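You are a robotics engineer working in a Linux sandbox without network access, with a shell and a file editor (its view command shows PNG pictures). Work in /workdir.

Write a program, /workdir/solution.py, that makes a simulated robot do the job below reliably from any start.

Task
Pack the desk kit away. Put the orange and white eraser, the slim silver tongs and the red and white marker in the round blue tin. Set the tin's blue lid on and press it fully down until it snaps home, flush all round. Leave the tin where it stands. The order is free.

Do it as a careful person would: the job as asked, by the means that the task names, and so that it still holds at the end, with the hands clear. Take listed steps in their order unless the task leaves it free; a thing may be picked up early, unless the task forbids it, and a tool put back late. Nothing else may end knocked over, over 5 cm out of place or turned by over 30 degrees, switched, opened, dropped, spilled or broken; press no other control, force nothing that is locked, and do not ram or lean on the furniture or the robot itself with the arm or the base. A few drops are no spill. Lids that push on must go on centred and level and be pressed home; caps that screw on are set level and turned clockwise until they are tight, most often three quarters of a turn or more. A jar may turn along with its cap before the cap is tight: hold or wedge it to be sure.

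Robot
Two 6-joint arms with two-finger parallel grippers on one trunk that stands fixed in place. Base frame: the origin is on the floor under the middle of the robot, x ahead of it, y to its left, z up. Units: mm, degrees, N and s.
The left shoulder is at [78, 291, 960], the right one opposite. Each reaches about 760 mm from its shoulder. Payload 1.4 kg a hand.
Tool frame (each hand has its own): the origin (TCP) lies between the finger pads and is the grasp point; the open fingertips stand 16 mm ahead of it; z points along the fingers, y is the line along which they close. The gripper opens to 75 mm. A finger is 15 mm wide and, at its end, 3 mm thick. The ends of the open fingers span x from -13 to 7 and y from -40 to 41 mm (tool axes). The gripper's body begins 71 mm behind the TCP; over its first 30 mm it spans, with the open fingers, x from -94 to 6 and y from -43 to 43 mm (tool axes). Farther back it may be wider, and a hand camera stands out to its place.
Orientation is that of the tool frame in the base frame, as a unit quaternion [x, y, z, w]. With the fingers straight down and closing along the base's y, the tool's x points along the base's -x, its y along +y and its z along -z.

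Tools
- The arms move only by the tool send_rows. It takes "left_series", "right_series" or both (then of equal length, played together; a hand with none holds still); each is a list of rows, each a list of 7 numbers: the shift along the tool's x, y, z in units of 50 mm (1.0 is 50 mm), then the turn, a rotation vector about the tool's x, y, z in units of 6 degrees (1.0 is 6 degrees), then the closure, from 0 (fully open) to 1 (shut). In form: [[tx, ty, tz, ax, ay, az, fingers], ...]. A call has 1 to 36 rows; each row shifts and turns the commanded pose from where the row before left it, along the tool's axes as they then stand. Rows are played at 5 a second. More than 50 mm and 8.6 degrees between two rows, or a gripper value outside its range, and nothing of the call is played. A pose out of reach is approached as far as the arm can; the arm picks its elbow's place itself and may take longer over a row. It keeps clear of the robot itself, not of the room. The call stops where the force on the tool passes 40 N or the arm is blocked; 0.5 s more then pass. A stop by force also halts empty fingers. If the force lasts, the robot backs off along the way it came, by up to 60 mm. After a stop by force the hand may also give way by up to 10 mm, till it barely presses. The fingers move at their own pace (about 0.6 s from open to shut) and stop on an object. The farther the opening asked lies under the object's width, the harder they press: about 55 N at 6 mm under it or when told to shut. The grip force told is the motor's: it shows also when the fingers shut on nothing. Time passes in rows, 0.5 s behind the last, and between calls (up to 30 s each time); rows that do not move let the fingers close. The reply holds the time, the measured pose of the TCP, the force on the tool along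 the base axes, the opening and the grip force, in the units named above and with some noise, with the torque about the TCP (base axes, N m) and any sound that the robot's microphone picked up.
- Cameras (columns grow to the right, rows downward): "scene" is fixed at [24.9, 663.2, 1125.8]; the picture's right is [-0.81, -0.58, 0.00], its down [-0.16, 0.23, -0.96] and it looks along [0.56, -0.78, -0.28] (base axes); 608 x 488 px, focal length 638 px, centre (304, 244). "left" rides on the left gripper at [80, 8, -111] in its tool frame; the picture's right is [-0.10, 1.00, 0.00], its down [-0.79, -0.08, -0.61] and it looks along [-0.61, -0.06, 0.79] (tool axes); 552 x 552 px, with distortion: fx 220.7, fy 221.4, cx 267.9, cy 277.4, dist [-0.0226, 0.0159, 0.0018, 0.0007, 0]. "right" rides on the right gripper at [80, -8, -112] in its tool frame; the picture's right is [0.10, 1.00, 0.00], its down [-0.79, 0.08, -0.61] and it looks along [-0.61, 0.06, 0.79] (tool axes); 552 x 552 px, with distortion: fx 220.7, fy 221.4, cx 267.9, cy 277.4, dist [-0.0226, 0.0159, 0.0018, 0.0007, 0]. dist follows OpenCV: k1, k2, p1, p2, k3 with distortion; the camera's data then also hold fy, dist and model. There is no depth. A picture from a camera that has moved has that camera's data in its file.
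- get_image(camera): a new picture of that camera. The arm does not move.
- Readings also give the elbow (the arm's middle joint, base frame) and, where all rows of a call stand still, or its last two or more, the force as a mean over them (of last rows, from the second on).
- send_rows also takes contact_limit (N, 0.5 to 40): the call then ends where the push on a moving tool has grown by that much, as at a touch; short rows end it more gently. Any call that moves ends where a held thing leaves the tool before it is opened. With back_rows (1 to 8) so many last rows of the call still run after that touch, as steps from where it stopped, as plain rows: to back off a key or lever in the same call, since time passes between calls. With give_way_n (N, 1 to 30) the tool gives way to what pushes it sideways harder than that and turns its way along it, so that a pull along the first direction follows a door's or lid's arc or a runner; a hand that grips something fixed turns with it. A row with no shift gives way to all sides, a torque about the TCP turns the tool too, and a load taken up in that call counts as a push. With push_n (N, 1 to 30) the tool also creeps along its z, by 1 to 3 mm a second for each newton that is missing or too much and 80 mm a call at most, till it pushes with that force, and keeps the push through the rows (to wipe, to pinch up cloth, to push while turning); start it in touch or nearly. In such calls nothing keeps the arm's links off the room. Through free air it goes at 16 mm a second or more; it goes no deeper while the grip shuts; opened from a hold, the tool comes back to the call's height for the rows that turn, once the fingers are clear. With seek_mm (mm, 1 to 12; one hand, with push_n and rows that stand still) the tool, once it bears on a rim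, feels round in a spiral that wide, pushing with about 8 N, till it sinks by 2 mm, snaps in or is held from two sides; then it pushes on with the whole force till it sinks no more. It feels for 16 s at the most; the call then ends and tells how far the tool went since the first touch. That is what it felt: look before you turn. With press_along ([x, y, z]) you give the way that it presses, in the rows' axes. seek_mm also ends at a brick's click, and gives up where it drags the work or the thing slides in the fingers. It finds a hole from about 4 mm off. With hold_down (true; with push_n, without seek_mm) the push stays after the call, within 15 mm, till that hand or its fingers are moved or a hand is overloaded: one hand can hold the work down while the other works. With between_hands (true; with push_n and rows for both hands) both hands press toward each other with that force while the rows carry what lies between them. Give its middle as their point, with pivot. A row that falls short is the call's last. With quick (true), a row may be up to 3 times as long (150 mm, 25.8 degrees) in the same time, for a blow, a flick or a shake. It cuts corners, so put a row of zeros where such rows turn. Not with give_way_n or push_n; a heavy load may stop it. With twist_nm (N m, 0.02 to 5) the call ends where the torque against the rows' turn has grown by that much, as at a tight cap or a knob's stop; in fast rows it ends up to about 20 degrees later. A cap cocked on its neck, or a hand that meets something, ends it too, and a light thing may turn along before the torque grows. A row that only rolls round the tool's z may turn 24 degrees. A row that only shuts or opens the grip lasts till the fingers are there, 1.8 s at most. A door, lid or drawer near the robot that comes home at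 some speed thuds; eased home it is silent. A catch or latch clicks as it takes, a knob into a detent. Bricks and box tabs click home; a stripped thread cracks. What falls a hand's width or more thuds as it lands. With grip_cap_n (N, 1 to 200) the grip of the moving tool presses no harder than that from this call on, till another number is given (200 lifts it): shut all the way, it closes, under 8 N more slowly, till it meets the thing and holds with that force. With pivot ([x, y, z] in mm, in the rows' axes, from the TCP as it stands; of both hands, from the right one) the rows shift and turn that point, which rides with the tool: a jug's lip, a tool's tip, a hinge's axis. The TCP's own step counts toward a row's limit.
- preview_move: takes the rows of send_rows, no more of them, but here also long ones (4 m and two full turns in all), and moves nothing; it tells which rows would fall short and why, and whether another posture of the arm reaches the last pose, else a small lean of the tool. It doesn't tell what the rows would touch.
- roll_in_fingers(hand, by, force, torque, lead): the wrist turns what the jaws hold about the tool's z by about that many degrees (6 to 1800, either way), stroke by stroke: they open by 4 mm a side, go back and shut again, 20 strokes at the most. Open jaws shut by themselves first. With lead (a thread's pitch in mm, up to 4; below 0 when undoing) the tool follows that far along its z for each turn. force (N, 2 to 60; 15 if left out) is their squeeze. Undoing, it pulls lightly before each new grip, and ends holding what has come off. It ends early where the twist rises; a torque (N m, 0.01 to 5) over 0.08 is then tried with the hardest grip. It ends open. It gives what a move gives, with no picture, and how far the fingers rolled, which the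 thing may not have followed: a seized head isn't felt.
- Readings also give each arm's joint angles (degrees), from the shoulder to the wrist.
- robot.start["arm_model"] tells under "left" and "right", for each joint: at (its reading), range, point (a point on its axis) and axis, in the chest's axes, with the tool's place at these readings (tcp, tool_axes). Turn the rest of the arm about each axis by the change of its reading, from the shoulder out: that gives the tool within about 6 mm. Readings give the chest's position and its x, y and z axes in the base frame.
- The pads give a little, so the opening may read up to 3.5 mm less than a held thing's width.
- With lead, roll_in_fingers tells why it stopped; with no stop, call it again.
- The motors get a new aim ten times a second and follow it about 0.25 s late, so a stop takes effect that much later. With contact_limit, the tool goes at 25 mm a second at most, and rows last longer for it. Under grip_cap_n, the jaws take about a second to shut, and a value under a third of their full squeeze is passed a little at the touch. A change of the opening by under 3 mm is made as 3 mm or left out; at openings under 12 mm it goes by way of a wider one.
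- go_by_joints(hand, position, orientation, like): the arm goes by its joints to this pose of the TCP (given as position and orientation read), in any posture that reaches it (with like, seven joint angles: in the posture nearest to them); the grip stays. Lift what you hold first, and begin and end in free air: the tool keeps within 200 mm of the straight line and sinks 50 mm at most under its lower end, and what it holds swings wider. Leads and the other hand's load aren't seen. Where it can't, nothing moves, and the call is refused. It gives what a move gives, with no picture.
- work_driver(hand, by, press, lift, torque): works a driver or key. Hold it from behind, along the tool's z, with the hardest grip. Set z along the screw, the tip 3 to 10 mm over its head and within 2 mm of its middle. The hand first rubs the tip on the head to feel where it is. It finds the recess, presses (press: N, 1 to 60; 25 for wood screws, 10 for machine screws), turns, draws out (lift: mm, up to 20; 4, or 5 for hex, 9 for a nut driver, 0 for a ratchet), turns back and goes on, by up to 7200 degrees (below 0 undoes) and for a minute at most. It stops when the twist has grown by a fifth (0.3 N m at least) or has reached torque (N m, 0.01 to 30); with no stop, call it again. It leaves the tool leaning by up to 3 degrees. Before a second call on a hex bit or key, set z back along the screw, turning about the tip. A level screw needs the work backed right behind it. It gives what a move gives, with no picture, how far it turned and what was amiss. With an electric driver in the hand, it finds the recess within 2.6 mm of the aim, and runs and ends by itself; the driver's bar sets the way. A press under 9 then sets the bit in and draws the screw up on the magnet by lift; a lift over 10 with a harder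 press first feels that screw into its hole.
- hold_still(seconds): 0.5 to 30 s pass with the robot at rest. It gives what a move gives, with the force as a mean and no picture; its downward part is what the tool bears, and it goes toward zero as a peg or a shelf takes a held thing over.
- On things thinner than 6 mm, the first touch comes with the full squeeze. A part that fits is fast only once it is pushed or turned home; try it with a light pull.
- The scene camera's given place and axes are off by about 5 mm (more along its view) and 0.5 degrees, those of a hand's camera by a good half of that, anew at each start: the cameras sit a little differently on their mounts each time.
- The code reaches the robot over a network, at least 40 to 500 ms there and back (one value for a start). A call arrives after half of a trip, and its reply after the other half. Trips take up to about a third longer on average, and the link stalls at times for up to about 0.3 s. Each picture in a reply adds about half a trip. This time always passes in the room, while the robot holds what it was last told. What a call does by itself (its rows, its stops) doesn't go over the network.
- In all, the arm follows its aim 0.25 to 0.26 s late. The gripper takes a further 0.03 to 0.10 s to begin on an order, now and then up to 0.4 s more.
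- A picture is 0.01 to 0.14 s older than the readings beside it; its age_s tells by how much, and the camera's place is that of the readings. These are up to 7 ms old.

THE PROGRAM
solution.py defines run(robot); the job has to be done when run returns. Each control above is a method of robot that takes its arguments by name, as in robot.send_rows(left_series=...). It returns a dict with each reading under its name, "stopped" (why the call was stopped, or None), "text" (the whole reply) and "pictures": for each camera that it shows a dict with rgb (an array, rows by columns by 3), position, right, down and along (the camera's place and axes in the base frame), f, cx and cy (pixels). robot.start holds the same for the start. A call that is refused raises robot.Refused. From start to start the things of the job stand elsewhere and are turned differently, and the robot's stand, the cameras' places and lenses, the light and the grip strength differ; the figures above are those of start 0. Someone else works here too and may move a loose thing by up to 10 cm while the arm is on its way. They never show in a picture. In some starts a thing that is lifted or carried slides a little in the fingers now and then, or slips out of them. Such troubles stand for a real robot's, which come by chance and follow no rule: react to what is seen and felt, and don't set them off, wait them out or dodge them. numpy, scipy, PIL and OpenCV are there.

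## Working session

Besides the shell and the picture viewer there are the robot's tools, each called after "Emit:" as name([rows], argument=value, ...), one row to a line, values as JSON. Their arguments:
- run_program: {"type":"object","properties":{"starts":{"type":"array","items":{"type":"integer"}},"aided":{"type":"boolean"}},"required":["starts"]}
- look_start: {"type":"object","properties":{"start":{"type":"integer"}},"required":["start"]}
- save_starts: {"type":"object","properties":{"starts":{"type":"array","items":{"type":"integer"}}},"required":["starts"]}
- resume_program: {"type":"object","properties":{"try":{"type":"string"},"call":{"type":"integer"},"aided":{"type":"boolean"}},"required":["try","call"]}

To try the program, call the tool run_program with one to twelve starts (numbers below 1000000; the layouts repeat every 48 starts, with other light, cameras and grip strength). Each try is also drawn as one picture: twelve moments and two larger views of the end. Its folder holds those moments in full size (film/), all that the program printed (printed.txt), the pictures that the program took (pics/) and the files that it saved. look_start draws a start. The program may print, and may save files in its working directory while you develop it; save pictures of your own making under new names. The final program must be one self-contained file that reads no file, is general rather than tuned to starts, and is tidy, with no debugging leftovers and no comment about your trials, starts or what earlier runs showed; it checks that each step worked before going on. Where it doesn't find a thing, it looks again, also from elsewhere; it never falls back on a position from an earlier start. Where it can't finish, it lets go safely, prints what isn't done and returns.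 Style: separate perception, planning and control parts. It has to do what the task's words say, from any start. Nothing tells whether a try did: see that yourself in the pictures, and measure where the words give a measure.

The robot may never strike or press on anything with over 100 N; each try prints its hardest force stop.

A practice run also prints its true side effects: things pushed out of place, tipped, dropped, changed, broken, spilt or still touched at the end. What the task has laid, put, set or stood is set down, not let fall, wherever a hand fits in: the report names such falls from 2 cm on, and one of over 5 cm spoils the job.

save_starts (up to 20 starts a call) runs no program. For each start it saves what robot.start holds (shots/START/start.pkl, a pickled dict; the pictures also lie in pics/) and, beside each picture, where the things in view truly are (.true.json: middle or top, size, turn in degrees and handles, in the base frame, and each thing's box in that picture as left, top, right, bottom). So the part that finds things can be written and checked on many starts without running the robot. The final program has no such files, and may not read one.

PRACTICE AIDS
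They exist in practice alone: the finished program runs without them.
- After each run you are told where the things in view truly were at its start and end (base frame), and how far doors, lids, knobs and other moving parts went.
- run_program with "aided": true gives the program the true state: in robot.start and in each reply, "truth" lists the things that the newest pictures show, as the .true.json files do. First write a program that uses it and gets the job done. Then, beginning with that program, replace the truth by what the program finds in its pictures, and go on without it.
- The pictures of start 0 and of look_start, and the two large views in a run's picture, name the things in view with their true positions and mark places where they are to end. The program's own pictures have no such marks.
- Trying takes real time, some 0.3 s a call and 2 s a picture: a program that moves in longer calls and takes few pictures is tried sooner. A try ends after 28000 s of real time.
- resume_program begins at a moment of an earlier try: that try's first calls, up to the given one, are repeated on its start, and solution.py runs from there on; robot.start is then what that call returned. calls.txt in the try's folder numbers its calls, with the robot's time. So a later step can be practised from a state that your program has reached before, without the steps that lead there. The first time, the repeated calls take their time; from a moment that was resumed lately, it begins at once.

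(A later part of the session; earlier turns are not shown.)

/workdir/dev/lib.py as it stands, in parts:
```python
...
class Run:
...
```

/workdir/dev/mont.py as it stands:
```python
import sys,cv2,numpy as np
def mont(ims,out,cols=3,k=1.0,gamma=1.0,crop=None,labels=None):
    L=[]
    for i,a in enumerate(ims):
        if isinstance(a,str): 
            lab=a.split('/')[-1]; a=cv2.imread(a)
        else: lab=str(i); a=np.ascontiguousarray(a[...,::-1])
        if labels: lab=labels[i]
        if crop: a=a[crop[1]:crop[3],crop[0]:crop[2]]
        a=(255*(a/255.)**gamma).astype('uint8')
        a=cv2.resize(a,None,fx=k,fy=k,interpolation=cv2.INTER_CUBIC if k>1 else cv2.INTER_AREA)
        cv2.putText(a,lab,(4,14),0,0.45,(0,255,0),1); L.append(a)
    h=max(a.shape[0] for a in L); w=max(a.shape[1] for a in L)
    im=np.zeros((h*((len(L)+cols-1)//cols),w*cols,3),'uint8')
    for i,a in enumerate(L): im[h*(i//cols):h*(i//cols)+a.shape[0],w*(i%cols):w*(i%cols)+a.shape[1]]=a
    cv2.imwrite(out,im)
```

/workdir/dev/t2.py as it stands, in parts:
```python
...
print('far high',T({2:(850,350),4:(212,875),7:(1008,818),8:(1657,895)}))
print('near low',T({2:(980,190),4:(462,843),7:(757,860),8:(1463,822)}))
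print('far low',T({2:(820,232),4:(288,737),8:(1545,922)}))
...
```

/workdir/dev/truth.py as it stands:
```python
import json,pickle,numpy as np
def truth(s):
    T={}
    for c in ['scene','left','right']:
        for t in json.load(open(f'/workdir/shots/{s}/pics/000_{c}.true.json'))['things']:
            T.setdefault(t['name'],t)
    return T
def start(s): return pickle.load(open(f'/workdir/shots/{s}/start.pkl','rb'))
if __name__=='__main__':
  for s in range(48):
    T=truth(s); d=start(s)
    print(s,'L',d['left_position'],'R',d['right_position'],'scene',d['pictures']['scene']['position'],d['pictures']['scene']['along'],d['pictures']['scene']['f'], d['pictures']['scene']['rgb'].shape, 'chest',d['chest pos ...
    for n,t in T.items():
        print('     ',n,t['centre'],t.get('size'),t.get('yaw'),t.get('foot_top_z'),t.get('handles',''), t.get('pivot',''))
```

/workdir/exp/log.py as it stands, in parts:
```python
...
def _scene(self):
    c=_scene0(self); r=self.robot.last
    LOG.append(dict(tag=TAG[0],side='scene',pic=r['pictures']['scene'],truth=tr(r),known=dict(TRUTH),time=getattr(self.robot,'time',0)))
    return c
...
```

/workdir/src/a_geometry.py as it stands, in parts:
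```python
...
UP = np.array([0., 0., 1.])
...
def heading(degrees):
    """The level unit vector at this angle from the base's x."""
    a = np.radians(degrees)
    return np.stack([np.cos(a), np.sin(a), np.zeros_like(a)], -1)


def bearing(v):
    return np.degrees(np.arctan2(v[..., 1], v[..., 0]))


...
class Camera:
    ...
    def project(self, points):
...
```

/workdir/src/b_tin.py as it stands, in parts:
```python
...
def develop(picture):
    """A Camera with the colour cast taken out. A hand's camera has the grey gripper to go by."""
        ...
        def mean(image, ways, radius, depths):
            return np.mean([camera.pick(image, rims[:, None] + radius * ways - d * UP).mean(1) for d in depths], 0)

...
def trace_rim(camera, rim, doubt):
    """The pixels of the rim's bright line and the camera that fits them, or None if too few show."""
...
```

```bash
cd /workdir && cat src/g_job.py exp/log.py exp/e9.py exp/e11.py dev/lib.py
```

```text
# ======================================================================================
# The job
# ======================================================================================

# Views of the tin that between them turn every joint: distance, tilt, swing and spin.
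TIN_VIEWS = [(330, 15, 0, 10), (330, 35, -50, -35), (260, 30, 0, -65), (240, 40, -25, -10),
             (230, 45, 0, 0), (220, 40, 25, 20), (330, 35, 50, 35), (260, 30, 0, 65)]
# Views of the table: the direction from the tin (0 is away from the robot), how far out, and spin.
TABLE_VIEWS = {'left': [(80, 250, 0), (125, 260, 20), (180, 190, -20)], 'right': [(180, 190, 20), (-110, 245, 0)]}
# The way onto the tin: how far outward the lid is, how high above the rim, and how low its near edge.
# That edge goes over the rim first and is drawn against the wall, which centres the lid.
LID_WAY = [(-7, -4, 4), (-3, -5, 4), (4, -5, 4), (4, -8, 2), (3, -12, 0), (2, -18, 0)]
SURE = .5
INFEASIBLE = 40.


class Job:
    """The steps of the job, each with its own check."""

    def __init__(self, robot):
        self.robot = robot
        self.hands = [Hand(robot, side) for side in ('left', 'right')]
        self.desk = None
        self.scene_pose = None

    # Looking

    def make_way_for(self, hand):
        for other in self.hands:
            if other is not hand and norm(other.miss(rest_pose(other.arm))) > 50:
                other.travel(rest_pose(other.arm), self.desk.safe_height + 15)

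    def look_at(self, hand, target, distance, tilt, swing=0., spin=0.):
        self.make_way_for(hand)
        pose = viewpoint(hand.arm, target, distance, tilt, swing, spin)
        hand.travel(raised(hand.arm, pose, hand.points, self.desk.safe_height + 15), self.desk.safe_height + 10)
        hand.stay()
        return hand.look()

    def nearest_hand(self, point):
        return min(self.hands, key=lambda hand: norm(point - hand.arm.base))

    def scene(self):
        camera = develop(self.robot.get_image(camera='scene')['pictures']['scene'])
        return camera if self.scene_pose is None else camera.at(self.scene_pose)

    def find_tin(self):
        camera = develop(self.robot.start['pictures']['scene'])
        rim, score = search_tin(camera)
        traced = trace_rim(camera, rim, 3.)
        rim = carry(camera.pose @ inverse(traced[1].pose), rim[None])[0]
        self.desk = Desk(rim, things={})

    def calibrate(self, hand, doubt):
        """Learns the arm's errors from views of the tin's rim; returns these views."""
        views, sightings = [], {}

        def sight(index, degrees):
            traced = trace_rim(views[index].placed(), self.desk.rim, degrees)
            if traced:
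                sightings[index] = views[index], traced[0]
            return traced

        def fit():
            self.desk.rim, misfits = calibrate(hand.arm, list(sightings.values()), self.desk.rim, doubt)
            return misfits

        for wish in TIN_VIEWS:
            views.append(self.look_at(hand, self.desk.rim, *wish))
            if sight(len(views) - 1, 9. if sightings else 15.):
                fit()
        hand.arm.mount_shift = mount_shift(views)
        fit()
        for index in range(len(views)):
            sight(index, 4.)
        misfits = fit()
        note('cal', hand.side, sorted(sightings), misfits.round(2).tolist(), self.desk.rim, hand.arm.mount_shift)
        return [view.placed() for view in views]

    def survey(self, hand, spin_by=0.):
        rim = self.desk.rim
        return [self.look_at(hand, rim + out * heading(bearing(rim) + way) - TIN_HEIGHT * UP, 330, 5, 0, spin + spin_by).placed()
                for way, out, spin in TABLE_VIEWS[hand.side]]

    def learn_the_desk(self):
        self.find_tin()
        of_tin, of_table = [], []
        for hand, doubt in zip(self.hands, (40., 0.)):
            tag('cal')
            of_tin += self.calibrate(hand, doubt)
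            tag('survey')
            of_table += self.survey(hand)
        desk = self.desk
        desk.punch_yaw = punch_yaw(of_tin, desk.rim)
        traced = trace_rim(self.scene(), desk.rim, 3.)
        self.scene_pose = traced and traced[1].pose
        for kind in KINDS:
            thing, sureness = search_thing(of_table, desk, kind, desk.rim, 480)
            note('found', kind.name, sureness)
            if sureness > SURE:
                desk.things[kind] = thing
        lid, sureness = search_lid(of_table, desk, desk.rim, 450)
        desk.lid = lid if sureness > SURE else None

    def locate(self, kind, near):
        """Looks for a thing on the table: first near where it last was, then everywhere, then from elsewhere."""
        tag('locate')
        hand = self.nearest_hand(near)
        looks = [(lambda: [self.look_at(hand, near, 320, 5, 0, spin).placed() for spin in (-25, 25)], near, 220)]
        looks += [(lambda by=by: [c for h in self.hands for c in self.survey(h, by)], self.desk.rim, 480) for by in (0, -40)]
        for take_pictures, around, reach in looks:
            thing, sureness = search_thing(take_pictures(), self.desk, kind, around, reach)
            note('locate', kind.name, sureness, thing and thing.centre)
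            if sureness > SURE:
                return thing
        raise Trouble('it is not to be seen on the table')

    # Packing

    def choose_grasp(self, thing):
        best = None, None, INFEASIBLE
        for hand in sorted(self.hands, key=lambda hand: norm(thing.centre - hand.arm.base)):
            grasp, cost = plan_packing(hand.arm, self.desk, thing)
            note('plan', hand.side, cost, grasp)
            if cost < best[2]:
                best = hand, grasp, cost
            if cost < 1.5:
                break
        if best[0] is None:
            raise Trouble('neither hand can take it')
        return best[:2]

    def approach(self, thing):
        """Brings a hand just above a thing; returns the hand, its grasp and the thing as it now lies."""
        confirmed = False
        for _ in range(4):
            hand, grasp = self.choose_grasp(thing)
            self.make_way_for(hand)
            hand.set_opening(grasp.opening(thing)[0])
            hand.travel(within_reach(hand.arm, shifted(grasp.pose(thing)[0], 45 * UP)), self.desk.safe_height)
            hand.stay()
            tag('hover ' + thing.kind.name)
            seen = recheck(hand.look().placed(), self.desk, thing)
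            check_lying(thing, seen)
            if seen or confirmed:
                return hand, grasp, seen or thing
            before, thing = thing, self.locate(thing.kind, thing.centre)
            confirmed = thing.matches(before)
        raise Trouble('it does not lie still')

    def take(self, hand, grasp, thing):
        """Lifts a thing off the table and returns its pose in the tool's axes."""
        kind, seen = thing.kind, thing
        goal = grasp.pose(seen)[0]
        hand.straight(shifted(goal, 12 * UP), 10)
        hand.settle(shifted(goal, 12 * UP))
        hand.straight(shifted(goal, (-8 if kind is TONGS else -4) * UP), 5)
        note('down', hand.miss(goal))
        hand.set_opening(0)
        hand.stay()
        note('shut', hand.opening, hand.miss(goal))
        width = grasp.size(thing)[1]
        if not width - 7 < hand.opening < width + 4:
            raise Trouble('the fingers did not close on it')
        holding = grasp.holding(seen)[0]
        hand.load = carry(holding, kind.points)
        hand.rise(50)
        tag('held ' + kind.name)
        hand.look()
        check_held(hand, kind, holding)
        return holding

    def lay_in_tin(self, hand, kind, holding):
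        desk = self.desk
        goal, cost, fall = plan_release(hand.arm, desk, kind, holding, hand.opening)
        note('release', cost, fall, (inverse(desk.punch) @ goal @ holding)[:3, 3])
        if cost > INFEASIBLE:
            raise Trouble('it cannot be laid in the tin as it is held')
        hand.travel(raised(hand.arm, goal, hand.points, desk.rim[2] + 20), desk.safe_height)
        hand.stay()
        tag('over ' + kind.name)
        self.scene()
        hand.look()
        check_held(hand, kind, holding)
        hand.straight(shifted(goal, 22 * UP), 10)
        hand.settle(shifted(goal, 22 * UP))
        for height in (8, -4):
            hand.straight(shifted(goal, height * UP), 5)
            note('lower', height, hand.miss(goal))
            if hand.miss(goal)[2] + height < -6:
                break
        tag('set ' + kind.name)
        hand.look()
        check_held(hand, kind, holding)
        hand.load = NOTHING
        hand.set_opening(hand.opening + 9)
        hand.stay(2)
        hand.rise(70, 12)

    def pack(self, kind, near):
        thing = self.desk.things.pop(kind, None) or self.locate(kind, near)
        hand, grasp, thing = self.approach(thing)
        near[:] = thing.centre
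        holding = self.take(hand, grasp, thing)
        self.lay_in_tin(hand, kind, holding)
        tag('inside ' + kind.name)
        hand.set_opening(FULL_OPENING)
        for spin in (-60, 60):
            self.look_at(hand, self.desk.rim - 20 * UP, 230, 25, 0, spin)
        check_inside(self.desk)

    # The lid

    def take_lid(self):
        desk = self.desk
        if desk.lid is None:
            tag('locate lid')
            lid, sureness = search_lid([c for h in self.hands for c in self.survey(h)], desk, desk.rim, 450)
            if sureness < SURE:
                raise Trouble('the lid is not to be seen on the table')
            desk.lid = lid
        lid, desk.lid = frame(origin=desk.lid), None
        cost, hand, goal = min(((cost, hand, goal) for hand in self.hands for goal, cost in [plan_lid(hand.arm, desk, lid)]),
                               key=lambda plan: plan[0])
        note('lid plan', hand.side, cost, np.degrees(np.arccos(-goal[2, 2])))
        self.make_way_for(hand)
        hand.set_opening(KNOB_OPENING)
        hand.travel(within_reach(hand.arm, shifted(goal, 50 * UP)), desk.safe_height)
        hand.stay()
        tag('hover lid')
        seen, score = fit_edges(hand.look().placed(), desk.rim, LID_SECTIONS, lid, (15, 15, 0, 0, 0, 0))
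        note('hover lid', score, (seen - lid)[:3, 3])
        if score < .38:
            raise Trouble('the lid no longer lies where it did')
        goal = shifted(goal, (seen - lid)[:3, 3])
        hand.straight(shifted(goal, 12 * UP), 10)
        hand.settle(shifted(goal, 12 * UP))
        hand.straight(shifted(goal, -2 * UP), 5)
        hand.set_opening(0)
        hand.stay(2)
        note('shut', hand.opening, hand.miss(goal))
        if not 15 < hand.opening < 24:
            raise Trouble('the fingers did not close on the knob')
        holding = inverse(hand.pose) @ seen
        holding[1, 3] -= carry(holding, KNOB_HEIGHT * UP[None])[0, 1]
        hand.load = carry(holding, LID_SECTIONS[0])
        hand.rise(40)
        tag('held lid')
        hand.look()
        check_held(hand, None, holding)
        return hand, holding

    def close(self):
        desk = self.desk
        hand, holding = self.take_lid()
        setting = lid_setting(hand.arm, desk.rim, holding)
        hand.travel(within_reach(hand.arm, setting(-7, 28, 0)), desk.rim[2] + 28)
        hand.stay()
        tag('over lid')
        hand.look()
        self.scene()
        check_held(hand, None, holding)
        hand.straight(setting(-7, 14, 4), 10)
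        hand.settle(setting(-7, 14, 4))
        tag('near lid')
        hand.look()
        check_held(hand, None, holding)
        hand.heard_snap = False
        for step in LID_WAY:
            hand.straight(setting(*step), 4)
            note('way', step, hand.miss(setting(*step)))
        tag('on lid')
        hand.look()
        check_held(hand, None, holding)
        for force in (5, 12, 20, 28):
            was = hand.heard_snap
            hand.press(force)
            note('press', force, hand.miss(setting(0, -14, 0)), hand.reply[hand.side + '_wrist_force'])
            if was:
                break
        tag('pressed lid')
        hand.look()
        check_held(hand, None, holding)
        hand.straight(hand.pose)
        hand.load = NOTHING
        hand.set_opening(KNOB_OPENING)
        hand.rise(70)
        tag('closed')
        self.look_at(hand, desk.rim, 260, 40)
        self.make_way_for(None)
        self.scene()
        check_closed(desk)

    def attempt(self, name, step):
        for _ in range(4):
            try:
                step()
                return True
            except Trouble as trouble:
                print(f'{name}: {trouble}')
                for hand in self.hands:
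                    if hand.closure > 0:
                        hand.load = NOTHING
                        hand.set_opening(min(hand.opening + 12, FULL_OPENING))
                        hand.rise(max(self.desk.safe_height - hand.pose[2, 3], 10))
                        hand.set_opening(FULL_OPENING)
        return False

    def run(self):
        self.learn_the_desk()
        for kind in KINDS:
            near = self.desk.rim - TIN_HEIGHT * UP
            self.attempt(kind.name, lambda: self.pack(kind, near))
        self.attempt('lid', self.close)

import pickle, time
np.set_printoptions(precision=1, suppress=True, linewidth=200)
LOG=[]; TAG=['']; TRUTH={}; JOB=[]
def tr(r): return {t['name']:t for t in r.get('truth',[])}
class Spy:
    def __init__(self,robot): self.r=robot; self.start=robot.start; self.Refused=robot.Refused; self.last=None; self.n=0; TRUTH.update(tr(robot.start))
    def send_rows(self,**k):
        r=self.r.send_rows(**k); self.time=r['time']
        txt=[l for l in r.get('text','').split('\n') if l and not l.startswith(('left_','right_','chest','time','stops so','left joints','right joints'))]
        self.n+=1
        if txt or r.get('stopped'): note('   !!',[t[:200] for t in txt])
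        return r
    def get_image(self,camera):
        r=self.r.get_image(camera=camera); self.last=r; self.n+=1; TRUTH.update(tr(r)); return r
_look0=Hand.look
def _look(self):
    v=_look0(self); r=self.robot.last
    LOG.append(dict(tag=TAG[0],side=self.side,pic=r['pictures'][self.side],q=v.q,play=v.play,mount=v.mount,opening=self.opening,truth=tr(r),known=dict(TRUTH),time=getattr(self.robot,'time',0)))
    return v
Hand.look=_look
_scene0=Job.scene
def _scene(self):
    c=_scene0(self); r=self.robot.last
    LOG.append(dict(tag=TAG[0],side='scene',pic=r['pictures']['scene'],truth=tr(r),known=dict(TRUTH),time=getattr(self.robot,'time',0)))
    return c
Job.scene=_scene
def dump(job,robot):
    st={k:v for k,v in robot.start.items() if k!='pictures'}
    pickle.dump(dict(log=LOG,punch=job.desk.punch_yaw,start=st,rim=job.desk.rim,scene_pose=job.scene_pose,arms={h.side:(h.arm.errors,h.arm.mount_shift) for h in job.hands}),open('log.pkl','wb'))
NAMES={'eraser':'eraser','marker':'marker pen','tongs':'stamp tongs','lid':'lid'}
def tag(t): TAG[0]=t
OUT=open('log.txt','w',buffering=1)
def note(*a): print(f'[{getattr(JOB[0].robot,"time",0):.0f} #{JOB[0].robot.n}]',*[round(float(x),2) if isinstance(x,(float,np.floating)) else x for x in a],file=OUT)
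def off(): return JOB[0].desk.rim-np.r_[JOB[1],810.]
def check_held(hand,kind,holding):
    n=NAMES[kind.name if kind else 'lid']; t=LOG[-1]['truth'].get(n); P=hand.pose@holding
    LOG[-1 if LOG[-1]['side']!='scene' else -2].update(holding=holding)
    if not t: return note('   truth: not in view')
    c=P[:3,3]+(17*P[:3,2] if not kind else -2.5*P[:3,2] if kind is TONGS else 0); out=heading(hand.arm.azimuth(c))
    e=np.array(t['centre'])+off()-c; e=np.array([e@out,e@np.cross(UP,out),e[2]])
    tin=TRUTH['stamp tin']
    note('   truth',TAG[0],'true-model(out,left,up)',e,'tilt',t['tilt'],'model tilt',np.degrees(np.arccos(min(1,abs(P[2,2])))),'z',t['foot_top_z'],*(['rel tin',np.array(t['centre'][:2])-tin['centre'][:2],'tin moved',np.array(tin['centre'][:2])-JOB[1]] if not kind else []))
def check_lying(thing,seen):
    t=LOG[-1]['truth'].get(NAMES[thing.kind.name]); LOG[-1].update(prior=(thing.centre,thing.yaw))
    if t:
        c=np.array(t['centre'])+off(); R=thing.pose[:3,:3]
        note('   truth hover: true-prior',((c-thing.centre)@R)[:2],'true-seen',seen and ((c-seen.centre)@R)[:2])
def check_inside(desk):
    for n in ('marker pen','eraser','stamp tongs'):
        t=TRUTH.get(n); 
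        if t:
            p=(inverse(desk.punch)@np.r_[np.array(t['centre'])+off(),1])[:3]
            if norm(p[:2])<100: note('   inside',n,p,'yaw',t['yaw'],'tilt',t['tilt'],t['foot_top_z'],'(seen)' if any(n in e['truth'] for e in LOG[-2:]) else '(NOT seen)')
def check_closed(desk):
    t=TRUTH['lid']; note('   closed',t['centre'],t['tilt'],t['foot_top_z'],TRUTH['stamp tin']['centre'])
def run(robot):
    robot=Spy(robot); j=Job(robot); JOB[:]=[j,np.array(TRUTH['stamp tin']['centre'][:2]) if TRUTH else np.zeros(2)]
    try: j.run()
    finally: dump(j,robot)

def peek(j,what):
    j.robot.get_image(camera='scene'); t=TRUTH['lid']; h=j.hands[1]; r=h.reply
    note(what,'lid',np.array(t['centre'][:2])-TRUTH['stamp tin']['centre'][:2],t['tilt'],t['foot_top_z'],'tin moved',np.array(TRUTH['stamp tin']['centre'][:2])-JOB[1],
         'tcp',h.pose[:3,3]-j.desk.rim,'lag',h.aim-h.q,'F',r.get('right_mean force',r['right_wrist_force']),'grip',r['right_finger_force'],h.opening)
def run(robot):
    robot=Spy(robot); j=Job(robot); JOB[:]=[j,np.array(TRUTH['stamp tin']['centre'][:2])]
    j.find_tin(); hand=j.hands[1]; tag('cal'); j.calibrate(hand,8.); desk=j.desk
    for _ in range(4):
        j.scene(); desk.lid=np.r_[TRUTH['lid']['centre'][:2],725.]+off()
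        try: hand,holding=j.take_lid(); break
        except Trouble as t: note(t); hand.set_opening(50); hand.rise(60)
    over,hook,level=lid_way(hand.arm,desk.rim,holding)
    hand.travel(within_reach(hand.arm,over[0]),desk.rim[2]+20); hand.stay(); peek(j,'over')
    hand.straight(over[1],10); hand.settle(over[1]); peek(j,'near')
    for p in hook: hand.straight(p,4); peek(j,f'hook {hand.miss(p)}')
    hand.load=NOTHING
    hand.stay(2,grip_cap_n=4); peek(j,'light')
    for p in level: hand.straight(p,4); peek(j,f'level {hand.miss(p)}')
    hand.set_opening(27,grip_cap_n=200); peek(j,'loose')
    for f in (2,4,6,8,10,13):
        hand.press(f); peek(j,f'press {f}')
    hand.straight(hand.pose); hand.rise(40); peek(j,'up')
    dump(j,robot)
import glob,sys,pickle,json,time
sys.path.insert(0,'/workdir/dev')
for _f in sorted(glob.glob('/workdir/src/*.py')): exec(compile(open(_f).read(),_f,'exec'))
from truth import truth,start
from mont import mont
np.set_printoptions(precision=1,suppress=True,linewidth=200)
def draw(im,uv,col,k=1,closed=True,off=(0,0)):
    cv2.polylines(im,[np.round(((np.clip(uv,-2000,2000)-off+.5)*k-.5)*16).astype(np.int32)],closed,col,1,cv2.LINE_AA,4)
def rpose(d,side): return frame(Rotation.from_quat(d[side+'_orientation']).as_matrix(),d[side+'_position'])
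def true_desk(T):
    d=Desk(np.r_[T['stamp tin']['centre'][:2],810.],T['stamp tin']['yaw']-180.,np.r_[T['lid']['centre'][:2],725.] if 'lid' in T else None,{})
    for k,n,o in ((ERASER,'eraser',0),(MARKER,'marker pen',0),(TONGS,'stamp tongs',90)):
        if n in T: d.things[k]=Thing(k,np.r_[T[n]['centre'][:2],725+k.size[2]/2],T[n]['yaw']+o)
    return d
class Run:
    def __init__(self,path):
        import os
        if not os.path.isdir(path): path='/workdir/runs/'+path
        D=pickle.load(open(path+'/log.pkl','rb')); self.D=D; self.log=D['log']; self.rim=D['rim']; self.name=path.split('/')[-1]
        self.s=int(self.name.split('start')[1]); self.T0=truth(self.s%48)
        self.arms={}
        for side,(e,m) in D['arms'].items():
            a=Arm(D['start'],side); a.errors=e; a.mount_shift=m; self.arms[side]=a
        self.off=self.rim-np.r_[self.T0['stamp tin']['centre'][:2],810.]
    def view(self,i):
        e=self.log[i]; v=View(develop(e['pic']),self.arms[e['side']],e['q'],e['play'],e['mount'])
        blank_hand(v.camera,shifted(e['mount'],v.arm.mount_shift),e['opening']); return v
    def cam(self,i):
        e=self.log[i]
        if e['side']=='scene':
            c=develop(e['pic']); return c if self.D['scene_pose'] is None else c.at(self.D['scene_pose'])
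        return self.view(i).placed()
    def idx(self,tag,side=None): return [i for i,e in enumerate(self.log) if e['tag'].startswith(tag) and (side==e['side'] or side is None and e['side']!='scene')]
    def desk(self,T=None):
        d=true_desk(T or self.T0); d.rim=self.rim
        if d.lid is not None: d.lid=d.lid+self.off
        for t in d.things.values(): t.centre=t.centre+self.off
        return d
def runs(pattern): return [Run(p) for p in sorted(glob.glob('/workdir/runs/'+pattern),key=lambda p:(p.split('_')[0],int(p.split('start')[1])))]
def u8(a): return np.clip(a,0,255).astype('uint8')
```

```bash
cd /workdir && ls runs | tail -20 && cat runs/021_start2/log.txt && cat runs/021_start35/log.txt && ls runs/021_start2 && cat runs/021_start2/printed.txt | tail -20
```

```text
016_start6
016_start9
017_start1
017_start2
018_start2
018_start20
018_start3
018_start35
018_start36
018_start4
018_start40
018_start41
018_start47
018_start5
018_start6
018_start7
019_start0
020_start0
021_start2
021_start35
[33 #25] cal right [0, 1, 2, 3, 4, 5, 6, 7] [0.27, 0.26, 0.21, 0.3, 0.38, 0.32, 0.27, 0.16] [584.8  22.3 812. ] [ 4.9 -0.  -3.1]
[33 #26] lid plan right 0.19 38.0
[43 #30] hover lid 0.56 [ 0.9 -1.9  0. ]
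[49 #34] shut 19.9 [-2.3 -0.1 -2.7]
[50 #36]    truth held lid true-model(out,left,up) [-1.2  1.1  0.2] tilt 1 model tilt 1.26 z [757.0, 796.0] rel tin [ -56. -244.] tin moved [0. 0.]
[54 #39] over lid [-13.  -7.] 2 [828.0, 871.0] tin moved [0. 0.] tcp [-16.3  -7.5  58.6] lag [-0.1  0.1 -0.4 -0.9 -0.2 -0.1] F [-5.99, -4.01, -1.19] grip 54.8 19.9
[59 #45] near lid [-8. -4.] 4 [813.0, 860.0] tin moved [0. 0.] tcp [-10.9  -6.9  45.1] lag [-0.4 -0.4 -1.1 -0.2 -0.1  0.1] F [-4.3, -1.6, -2.5] grip 54.9 19.9
[61 #47] hook [-0.7 -0.3 -2.6] lid [-7. -4.] 4 [800.0, 849.0] tin moved [0. 0.] tcp [-10.4  -6.5  33.4] lag [-0.2  0.1  0.8 -1.1 -0.1  0.1] F [1.9, 1.5, 0.3] grip 55.3 19.9
[62 #49] hook [ 0.3  1.  -3. ] lid [-5. -3.] 4 [799.0, 849.0] tin moved [0. 0.] tcp [-8.  -5.7 32.8] lag [-0.1  0.5 -0.7 -0.8  0.2  0.1] F [-6.6, -2.5, -0.3] grip 54.6 19.9
[64 #51] hook [1.6 2.1 1.7] lid [-1.  0.] 3 [796.0, 843.0] tin moved [0. 0.] tcp [-3.3 -3.2 28. ] lag [-0.   0.2 -0.9 -0.4  0.2  0. ] F [-7.8, -4.4, -0.4] grip 55.0 19.9
[65 #53] light lid [0. 0.] 3 [796.0, 843.0] tin moved [0. 0.] tcp [-3.  -2.9 28.6] lag [-0.1  0.1 -0.6 -0.6  0.2  0. ] F [-6.28, -3.46, -1.05] grip 7.0 20.7
[66 #55] level [2.4 1.4 0.5] lid [0. 0.] 2 [797.0, 837.0] tin moved [0. 0.] tcp [-3.1 -1.8 25.8] lag [-0.1  0.6 -1.4 -0.1  0.   0. ] F [-12.9, -7.2, -0.8] grip 7.5 20.7
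[68 #57] level [ 1.6  0.7 -0.6] lid [0. 0.] 0 [797.0, 832.0] tin moved [0. 0.] tcp [-2.1 -1.  23.6] lag [-0.1  0.5 -1.  -0.2 -0.4 -0. ] F [-9.3, -6.1, -1.7] grip 7.1 20.7
[69 #59] level [ 0.6  0.3 -3.5] lid [1. 0.] 0 [797.0, 831.0] tin moved [0. 0.] tcp [-2.  -1.1 22.5] lag [-0.1  0.5  0.3 -1.1 -0.2 -0.1] F [2.0, 0.9, 3.0] grip 6.9 20.7
[71 #61] loose lid [0. 0.] 0 [797.0, 831.0] tin moved [0. 0.] tcp [-1.2 -1.6 22.8] lag [-0.1  0.5  0.2 -0.8 -0.6  0. ] F [-2.04, -1.4, 1.65] grip 0.0 26.7
[72 #62]    !! ['heard: snap']
[73 #64] press 2 lid [0. 0.] 0 [797.0, 831.0] tin moved [0. 0.] tcp [-1.1 -2.1 22.9] lag [-0.   0.3  0.1  1.1  0.1  0.2] F [3.33, 2.02, 0.94] grip 0.1 26.7
[75 #67] press 4 lid [0. 0.] 0 [797.0, 831.0] tin moved [0. 0.] tcp [-1.6 -2.6 22.2] lag [-0.1  1.1  0.6  2.2 -0.   0.1] F [4.71, 2.75, 3.43] grip 0.2 26.7
[77 #70] press 6 lid [0. 0.] 0 [797.0, 831.0] tin moved [0. 0.] tcp [-2.6 -2.  21.7] lag [-0.2  2.1  0.7  3.8  0.1  0.2] F [3.78, 1.95, 4.98] grip 0.0 26.7
[80 #73] press 8 lid [0. 0.] 0 [797.0, 831.0] tin moved [0. 0.] tcp [-2.3 -3.1 21.2] lag [0.  2.8 1.5 4.8 0.2 0.1] F [3.87, 2.46, 7.59] grip 0.0 26.7
[82 #76] press 10 lid [0. 0.] 0 [797.0, 831.0] tin moved [0. 0.] tcp [-2.7 -3.2 20.6] lag [-0.1  3.5  2.2  5.8  0.1  0.1] F [3.26, 2.21, 9.08] grip 0.1 26.7
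[84 #79] press 13 lid [0. 0.] 0 [797.0, 831.0] tin moved [0. 0.] tcp [-3.8 -3.4 19.5] lag [-0.1  5.1  2.2  8.1  0.2  0.1] F [1.31, 0.43, 11.02] grip 0.1 26.7
[87 #82] up lid [0. 0.] 0 [797.0, 831.0] tin moved [0. 0.] tcp [ 1.3 -0.7 65.5] lag [-0.1 -1.8  0.9 -0.7 -0.2 -0.1] F [-4.1, -3.1, -2.7] grip 0.1 26.7
[39 #25] cal right [0, 1, 2, 3, 4, 5, 6, 7] [0.35, 0.31, 0.27, 0.44, 0.44, 0.36, 0.31, 0.31] [728.6  -7.7 808.5] [-0.9 -0.7 -1.7]
[39 #26] lid plan right 4.31 52.89
[50 #30] hover lid 0.41 [2.3 2.  0. ]
[58 #35] shut 20.2 [-2.5 -0.6 -4. ]
[59 #37]    truth held lid true-model(out,left,up) [-1.5  1.7 -0.3] tilt 2 model tilt 2.18 z [747.0, 788.0] rel tin [ -57. -236.] tin moved [0. 0.]
[62 #38]    !! ['stopped in row 7 (right hand): the held thing left the tool; the commanded pose is now the measured one']
calls.txt
film
film.png
log.pkl
log.txt
pics
printed.txt
solution.py
```

```bash
cd /workdir && cat shots/0/pics/000_scene.true.json | head -c 3500; ls runs/018_start47; for s in 3 4 6 7 20 36 40 41 47; do echo == $s; grep -E "press|closed|snap|pop" runs/018_start$s/printed.txt runs/018_start$s/log.txt 2>/dev/null | cut -c1-220; done
```

```text
{"time_s": 0.0, "things": [{"name": "eraser", "centre": [448.0, -50.0, 731.0], "size": [62.0, 22.0, 12.0], "yaw": 104.0, "tilt": 0, "foot_top_z": [725.0, 737.0], "box": [338, 336, 366, 363]}, {"name": "stamp tin", "centre": [605.0, -50.0, 767.0], "size": [196.0, 196.0, 85.0], "yaw": 180.0, "tilt": 0, "foot_top_z": [725.0, 810.0], "box": [198, 255, 329, 354]}, {"name": "stamp tongs", "centre": [445.0, 165.0, 726.0], "size": [11.0, 120.0, 3.0], "yaw": 86.0, "tilt": 0, "foot_top_z": [725.0, 728.0], "box": [216, 403, 298, 443]}, {"name": "marker pen", "centre": [590.0, 200.0, 734.0], "size": [135.0, 20.0, 18.0], "yaw": -67.0, "tilt":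 0, "foot_top_z": [725.0, 743.0], "box": [109, 360, 174, 427]}, {"name": "lid", "centre": [555.0, -290.0, 742.0], "size": [202.0, 202.0, 34.0], "yaw": 180.0, "tilt": 0, "foot_top_z": [725.0, 759.0], "handles": [[555.0, -290.0, 754.0]], "box": [327, 263, 428, 310]}, {"name": "stamp tongs leg", "centre": [455.0, 164.0, 731.0], "moves": "turns", "axis": [0.08, 1.0, 0.0], "pivot": [393.0, 169.0, 726.0], "now": -0.0, "shut_open": [0.0, 4.0], "box": [216, 395, 292, 439]}, {"name": "hole punch lever", "centre": [625.0, -40.0, 787.0], "handles": [[625.0, -14.0, 801.0]], "moves": "turns", "axis": [-1.0, 0.0, 0.0], "pivot": [625.0, -79.0, 763.0], "now": -0.0, "shut_open": [0.0, 16.0], "box": [208, 278, 288, 298]}]}calls.txt
film
film.png
log.pkl
pics
printed.txt
solution.py
== 3
runs/018_start3/printed.txt:   !! 338.6 None ['heard: snap']
runs/018_start3/printed.txt:[341] press 5 [-0.4 -0.4  1.1] [-3.9, -2.2, 2.8]
runs/018_start3/printed.txt:[341]    truth pressed lid true-model(out,left,up) [-0.8 -0.2  0.8] tilt 0 model tilt 0.4 z [796.0, 830.0] rel tin [0. 0.] tin moved [0. 0.]
runs/018_start3/printed.txt:[352]    closed [620.0, -90.0, 813.0] 0 [796.0, 830.0] [620.0, -90.0, 767.0]
== 4
runs/018_start4/printed.txt:   !! 312.2 None ['heard: snap']
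runs/018_start4/printed.txt:[313] press 5 [-1.1  0.1  0.4] [5.7, 3.1, 4.3]
runs/018_start4/printed.txt:[315] press 12 [0.8 0.1 3.9] [3.1, 3.0, 10.4]
runs/018_start4/printed.txt:[315]    truth pressed lid true-model(out,left,up) [ 1.2 -0.9  3.2] tilt 0 model tilt 0.81 z [796.0, 830.0] rel tin [0. 0.] tin moved [0. 0.]
runs/018_start4/printed.txt:[328]    closed [570.0, 15.0, 813.0] 0 [796.0, 830.0] [570.0, 15.0, 767.0]
== 6
runs/018_start6/printed.txt:   !! 432.5 None ['heard: snap']
runs/018_start6/printed.txt:[434] press 5 [ 0.5 -0.2 -0.6] [0.9, -0.5, 2.5]
runs/018_start6/printed.txt:[436] press 12 [ 1.2 -0.1  1.1] [2.2, 0.6, 10.2]
runs/018_start6/printed.txt:[436]    truth pressed lid true-model(out,left,up) [ 1.5 -1.   0.9] tilt 0 model tilt 0.69 z [796.0, 830.0] rel tin [0. 0.] tin moved [0. 0.]
runs/018_start6/printed.txt:[449]    closed [532.0, -62.0, 813.0] 0 [796.0, 830.0] [532.0, -62.0, 767.0]
== 7
runs/018_start7/printed.txt:[293] press 5 [-1.5 -0.9  0.1] [-0.4, 0.0, 3.4]
runs/018_start7/printed.txt:   !! 294.2 None ['heard: snap']
runs/018_start7/printed.txt:[295] press 12 [-0.5  0.   3.3] [-4.0, -1.2, 9.1]
runs/018_start7/printed.txt:[298] press 20 [-2.6 -0.8  0.2] [0.6, 0.9, -0.5]
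runs/018_start7/printed.txt:[298]    truth pressed lid true-model(out,left,up) [-2.3  0.8  0.7] tilt 0 model tilt 1.28 z [796.0, 830.0] rel tin [0. 0.] tin moved [0. 0.]
runs/018_start7/printed.txt:[309]    closed [620.0, -74.0, 813.0] 0 [796.0, 830.0] [620.0, -74.0, 767.0]
== 20
runs/018_start20/printed.txt:[270] press 5 [-0.5 -1.8 -1.5] [1.2, 0.8, 3.4]
runs/018_start20/printed.txt:[272] press 12 [-0.6 -2.6 -3.5] [-8.3, -4.8, 0.8]
runs/018_start20/printed.txt:   !! 274.1 stopped in row 5 (right hand): the arm was blocked; the commanded pose is now the measured one ['heard: snap', 'stops so far: 2', 'stopped in row 5 (right hand): the arm was block
runs/018_start20/printed.txt:[275] press 20 [ 0.8 -1.9 -1.4] [-12.6, -7.4, -0.8]
runs/018_start20/printed.txt:[278] press 28 [10.9  1.9 -0.8] [-9.3, -5.5, 1.4]
runs/018_start20/printed.txt:[278]    truth pressed lid true-model(out,left,up) [ 0.7 -3.8 -1.1] tilt 0 model tilt 0.65 z [796.0, 830.0] rel tin [0. 0.] tin moved [-9. -5.]
runs/018_start20/printed.txt:[290]    closed [647.0, 45.0, 813.0] 0 [796.0, 830.0] [647.0, 45.0, 767.0]
== 36
runs/018_start36/printed.txt:   !! 314.6 None ['heard: snap']
runs/018_start36/printed.txt:[317] press 5 [ 0.2 -2.1  0.4] [-2.9, -3.4, 2.4]
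runs/018_start36/printed.txt:[317]    truth pressed lid true-model(out,left,up) [-0.5 -2.6  0.5] tilt 0 model tilt 0.28 z [795.0, 830.0] rel tin [0. 0.] tin moved [0. 0.]
runs/018_start36/printed.txt:[329]    closed [570.0, 28.0, 813.0] 0 [796.0, 830.0] [570.0, 28.0, 767.0]
== 40
runs/018_start40/printed.txt:   !! 278.1 None ['heard: snap']
runs/018_start40/printed.txt:[280] press 5 [-2.  -1.1  1.1] [6.4, 1.6, 4.6]
runs/018_start40/printed.txt:[280]    truth pressed lid true-model(out,left,up) [-2.2 -0.3  1.4] tilt 0 model tilt 0.31 z [796.0, 830.0] rel tin [0. 0.] tin moved [0. 0.]
runs/018_start40/printed.txt:[292]    closed [717.0, -50.0, 813.0] 0 [796.0, 830.0] [717.0, -50.0, 767.0]
== 41
runs/018_start41/printed.txt:[325] press 5 [ 0.5  1.9 -0.1] [3.1, 1.2, 1.8]
runs/018_start41/printed.txt:   !! 326.3 stopped in row 2 (right hand): the arm was blocked; the commanded pose is now the measured one ['heard: snap', 'stops so far: 1', 'stopped in row 2 (right hand): the arm was block
runs/018_start41/printed.txt:[328] press 12 [-0.   1.7 -0.4] [-2.2, -1.3, 1.4]
runs/018_start41/printed.txt:[331] press 20 [ 3.8  4.1 -0.4] [11.0, 4.5, -0.1]
runs/018_start41/printed.txt:[331]    truth pressed lid true-model(out,left,up) [-1.5  1.6 -1.1] tilt 0 model tilt 1.53 z [796.0, 830.0] rel tin [0. 0.] tin moved [-6. -3.]
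runs/018_start41/printed.txt:   !! 332.8 None ['heard: pop', 'stops so far: 2']
runs/018_start41/printed.txt:   !! 334.5 None ['heard: snap', 'stops so far: 2']
runs/018_start41/printed.txt:[345]    closed [697.0, -3.0, 813.0] 0 [796.0, 830.0] [697.0, -3.0, 767.0]
== 47
runs/018_start47/printed.txt:   !! 369.1 None ['heard: snap']
runs/018_start47/printed.txt:[370] press 5 [-2.1 -0.3  0.7] [0.0, -0.5, 3.0]
runs/018_start47/printed.txt:   !! 371.7 stopped in row 2 (right hand): the arm was blocked; the commanded pose is now the measured one ['heard: pop', 'stops so far: 1', 'stopped in row 2 (right hand): the arm was blocke
runs/018_start47/printed.txt:[373] press 12 [-4.8 -0.5 -1.8] [6.0, 2.6, 0.1]
runs/018_start47/printed.txt:[373]    truth pressed lid true-model(out,left,up) [-3.5  0.4 -1.2] tilt 0 model tilt 1.47 z [797.0, 831.0] rel tin [0. 0.] tin moved [1. 0.]
runs/018_start47/printed.txt:   !! 377.7 None ['heard: snap', 'stops so far: 1']
runs/018_start47/printed.txt:[385]    closed [677.0, 1.0, 814.0] 0 [797.0, 831.0] [677.0, 0.0, 767.0]
```

```bash
cd /workdir && ls runs/021_start2/pics | grep scene | grep png | tr '\n' ' '; cat > dev/t70.py <<'E'
exec(open('/workdir/dev/lib.py').read())
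from PIL import Image
import re
d=sys.argv[1]
fs=sorted(glob.glob(d+'/pics/*_scene.png'))
R=Run(d)
cam=develop(start(R.s%48)['pictures']['scene']) if False else None
js=json.load(open(fs[-1].replace('.png','.json')))
js['rgb']=np.array(Image.open(fs[0]).convert('RGB'))
c0=develop(js); rim=np.r_[R.T0['stamp tin']['centre'][:2],810.]
tr=trace_rim(c0,rim,3.); cam=tr[1]
tow=bearing(cam.place-rim)
def prof(f,radius,z0,angs):
    g=np.array(Image.open(f).convert('RGB')).astype(float).mean(2)
    zs=np.arange(-8,8.01,.25)
    P=rim+radius*heading(tow+angs)[:,None]+(z0+zs)[None,:,None]*UP
    uv=cam.project(P)
    return zs,map_coordinates(g,[uv[...,1],uv[...,0]],order=3).mean(0)
for nm,rad,z0,angs in (('near low',101,-14,np.arange(-50,51.,1)),('near top',101,0,np.arange(-50,51.,1)),('left low',101,-14,np.arange(-70,-20.,1)),('right low',101,-14,np.arange(20,70.,1)),('far top',100,1,np.r_[np.arange(110,150.,1),np.arange(210,250.,1)])):
    zs,ref=prof(fs[-1],rad,z0,angs); out=[]
    for f in fs[-11:]:
        _,p=prof(f,rad,z0,angs)
        sl=slice(12,-12)
        def cost(s):
            q=np.interp(zs+s,zs,p)[sl]; A=np.c_[q,np.ones_like(q)]; return np.linalg.lstsq(A,ref[sl],rcond=None)[1][0]
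        ss=np.arange(-3,3,.02); out.append(ss[np.argmin([cost(s) for s in ss])])
    print(nm,np.round(out,2).tolist())
print([f[-13:-10] for f in fs[-11:]])
E
python3 dev/t70.py runs/021_start2
```

```text
000_scene.png 031_scene.png 047_scene.png 053_scene.png 055_scene.png 057_scene.png 059_scene.png 061_scene.png 063_scene.png 065_scene.png 067_scene.png 069_scene.png 072_scene.png 075_scene.png 078_scene.png 081_scene.png 084_scene.png 087_scene.png 090_scene.png near low [0.86, 0.26, -0.32, -0.08, -0.06, 0.02, 0.16, -0.08, -0.14, 0.02, 0.0]
near top [1.26, -2.22, -2.44, 0.08, 0.08, 0.08, -2.0, 0.06, 0.04, 0.04, 0.0]
left low [-3.0, 0.5, -1.08, -0.26, -0.08, 0.2, -0.62, 0.0, -2.14, -1.62, 0.0]
right low [0.66, 0.44, -0.18, -0.2, -0.16, 0.02, -0.16, -0.2, 0.02, 0.18, 0.0]
far top [2.98, 0.28, -0.2, -0.1, -0.06, -0.04, -0.12, -0.04, -0.12, -0.14, 0.0]
['063', '065', '067', '069', '072', '075', '078', '081', '084', '087', '090']
```

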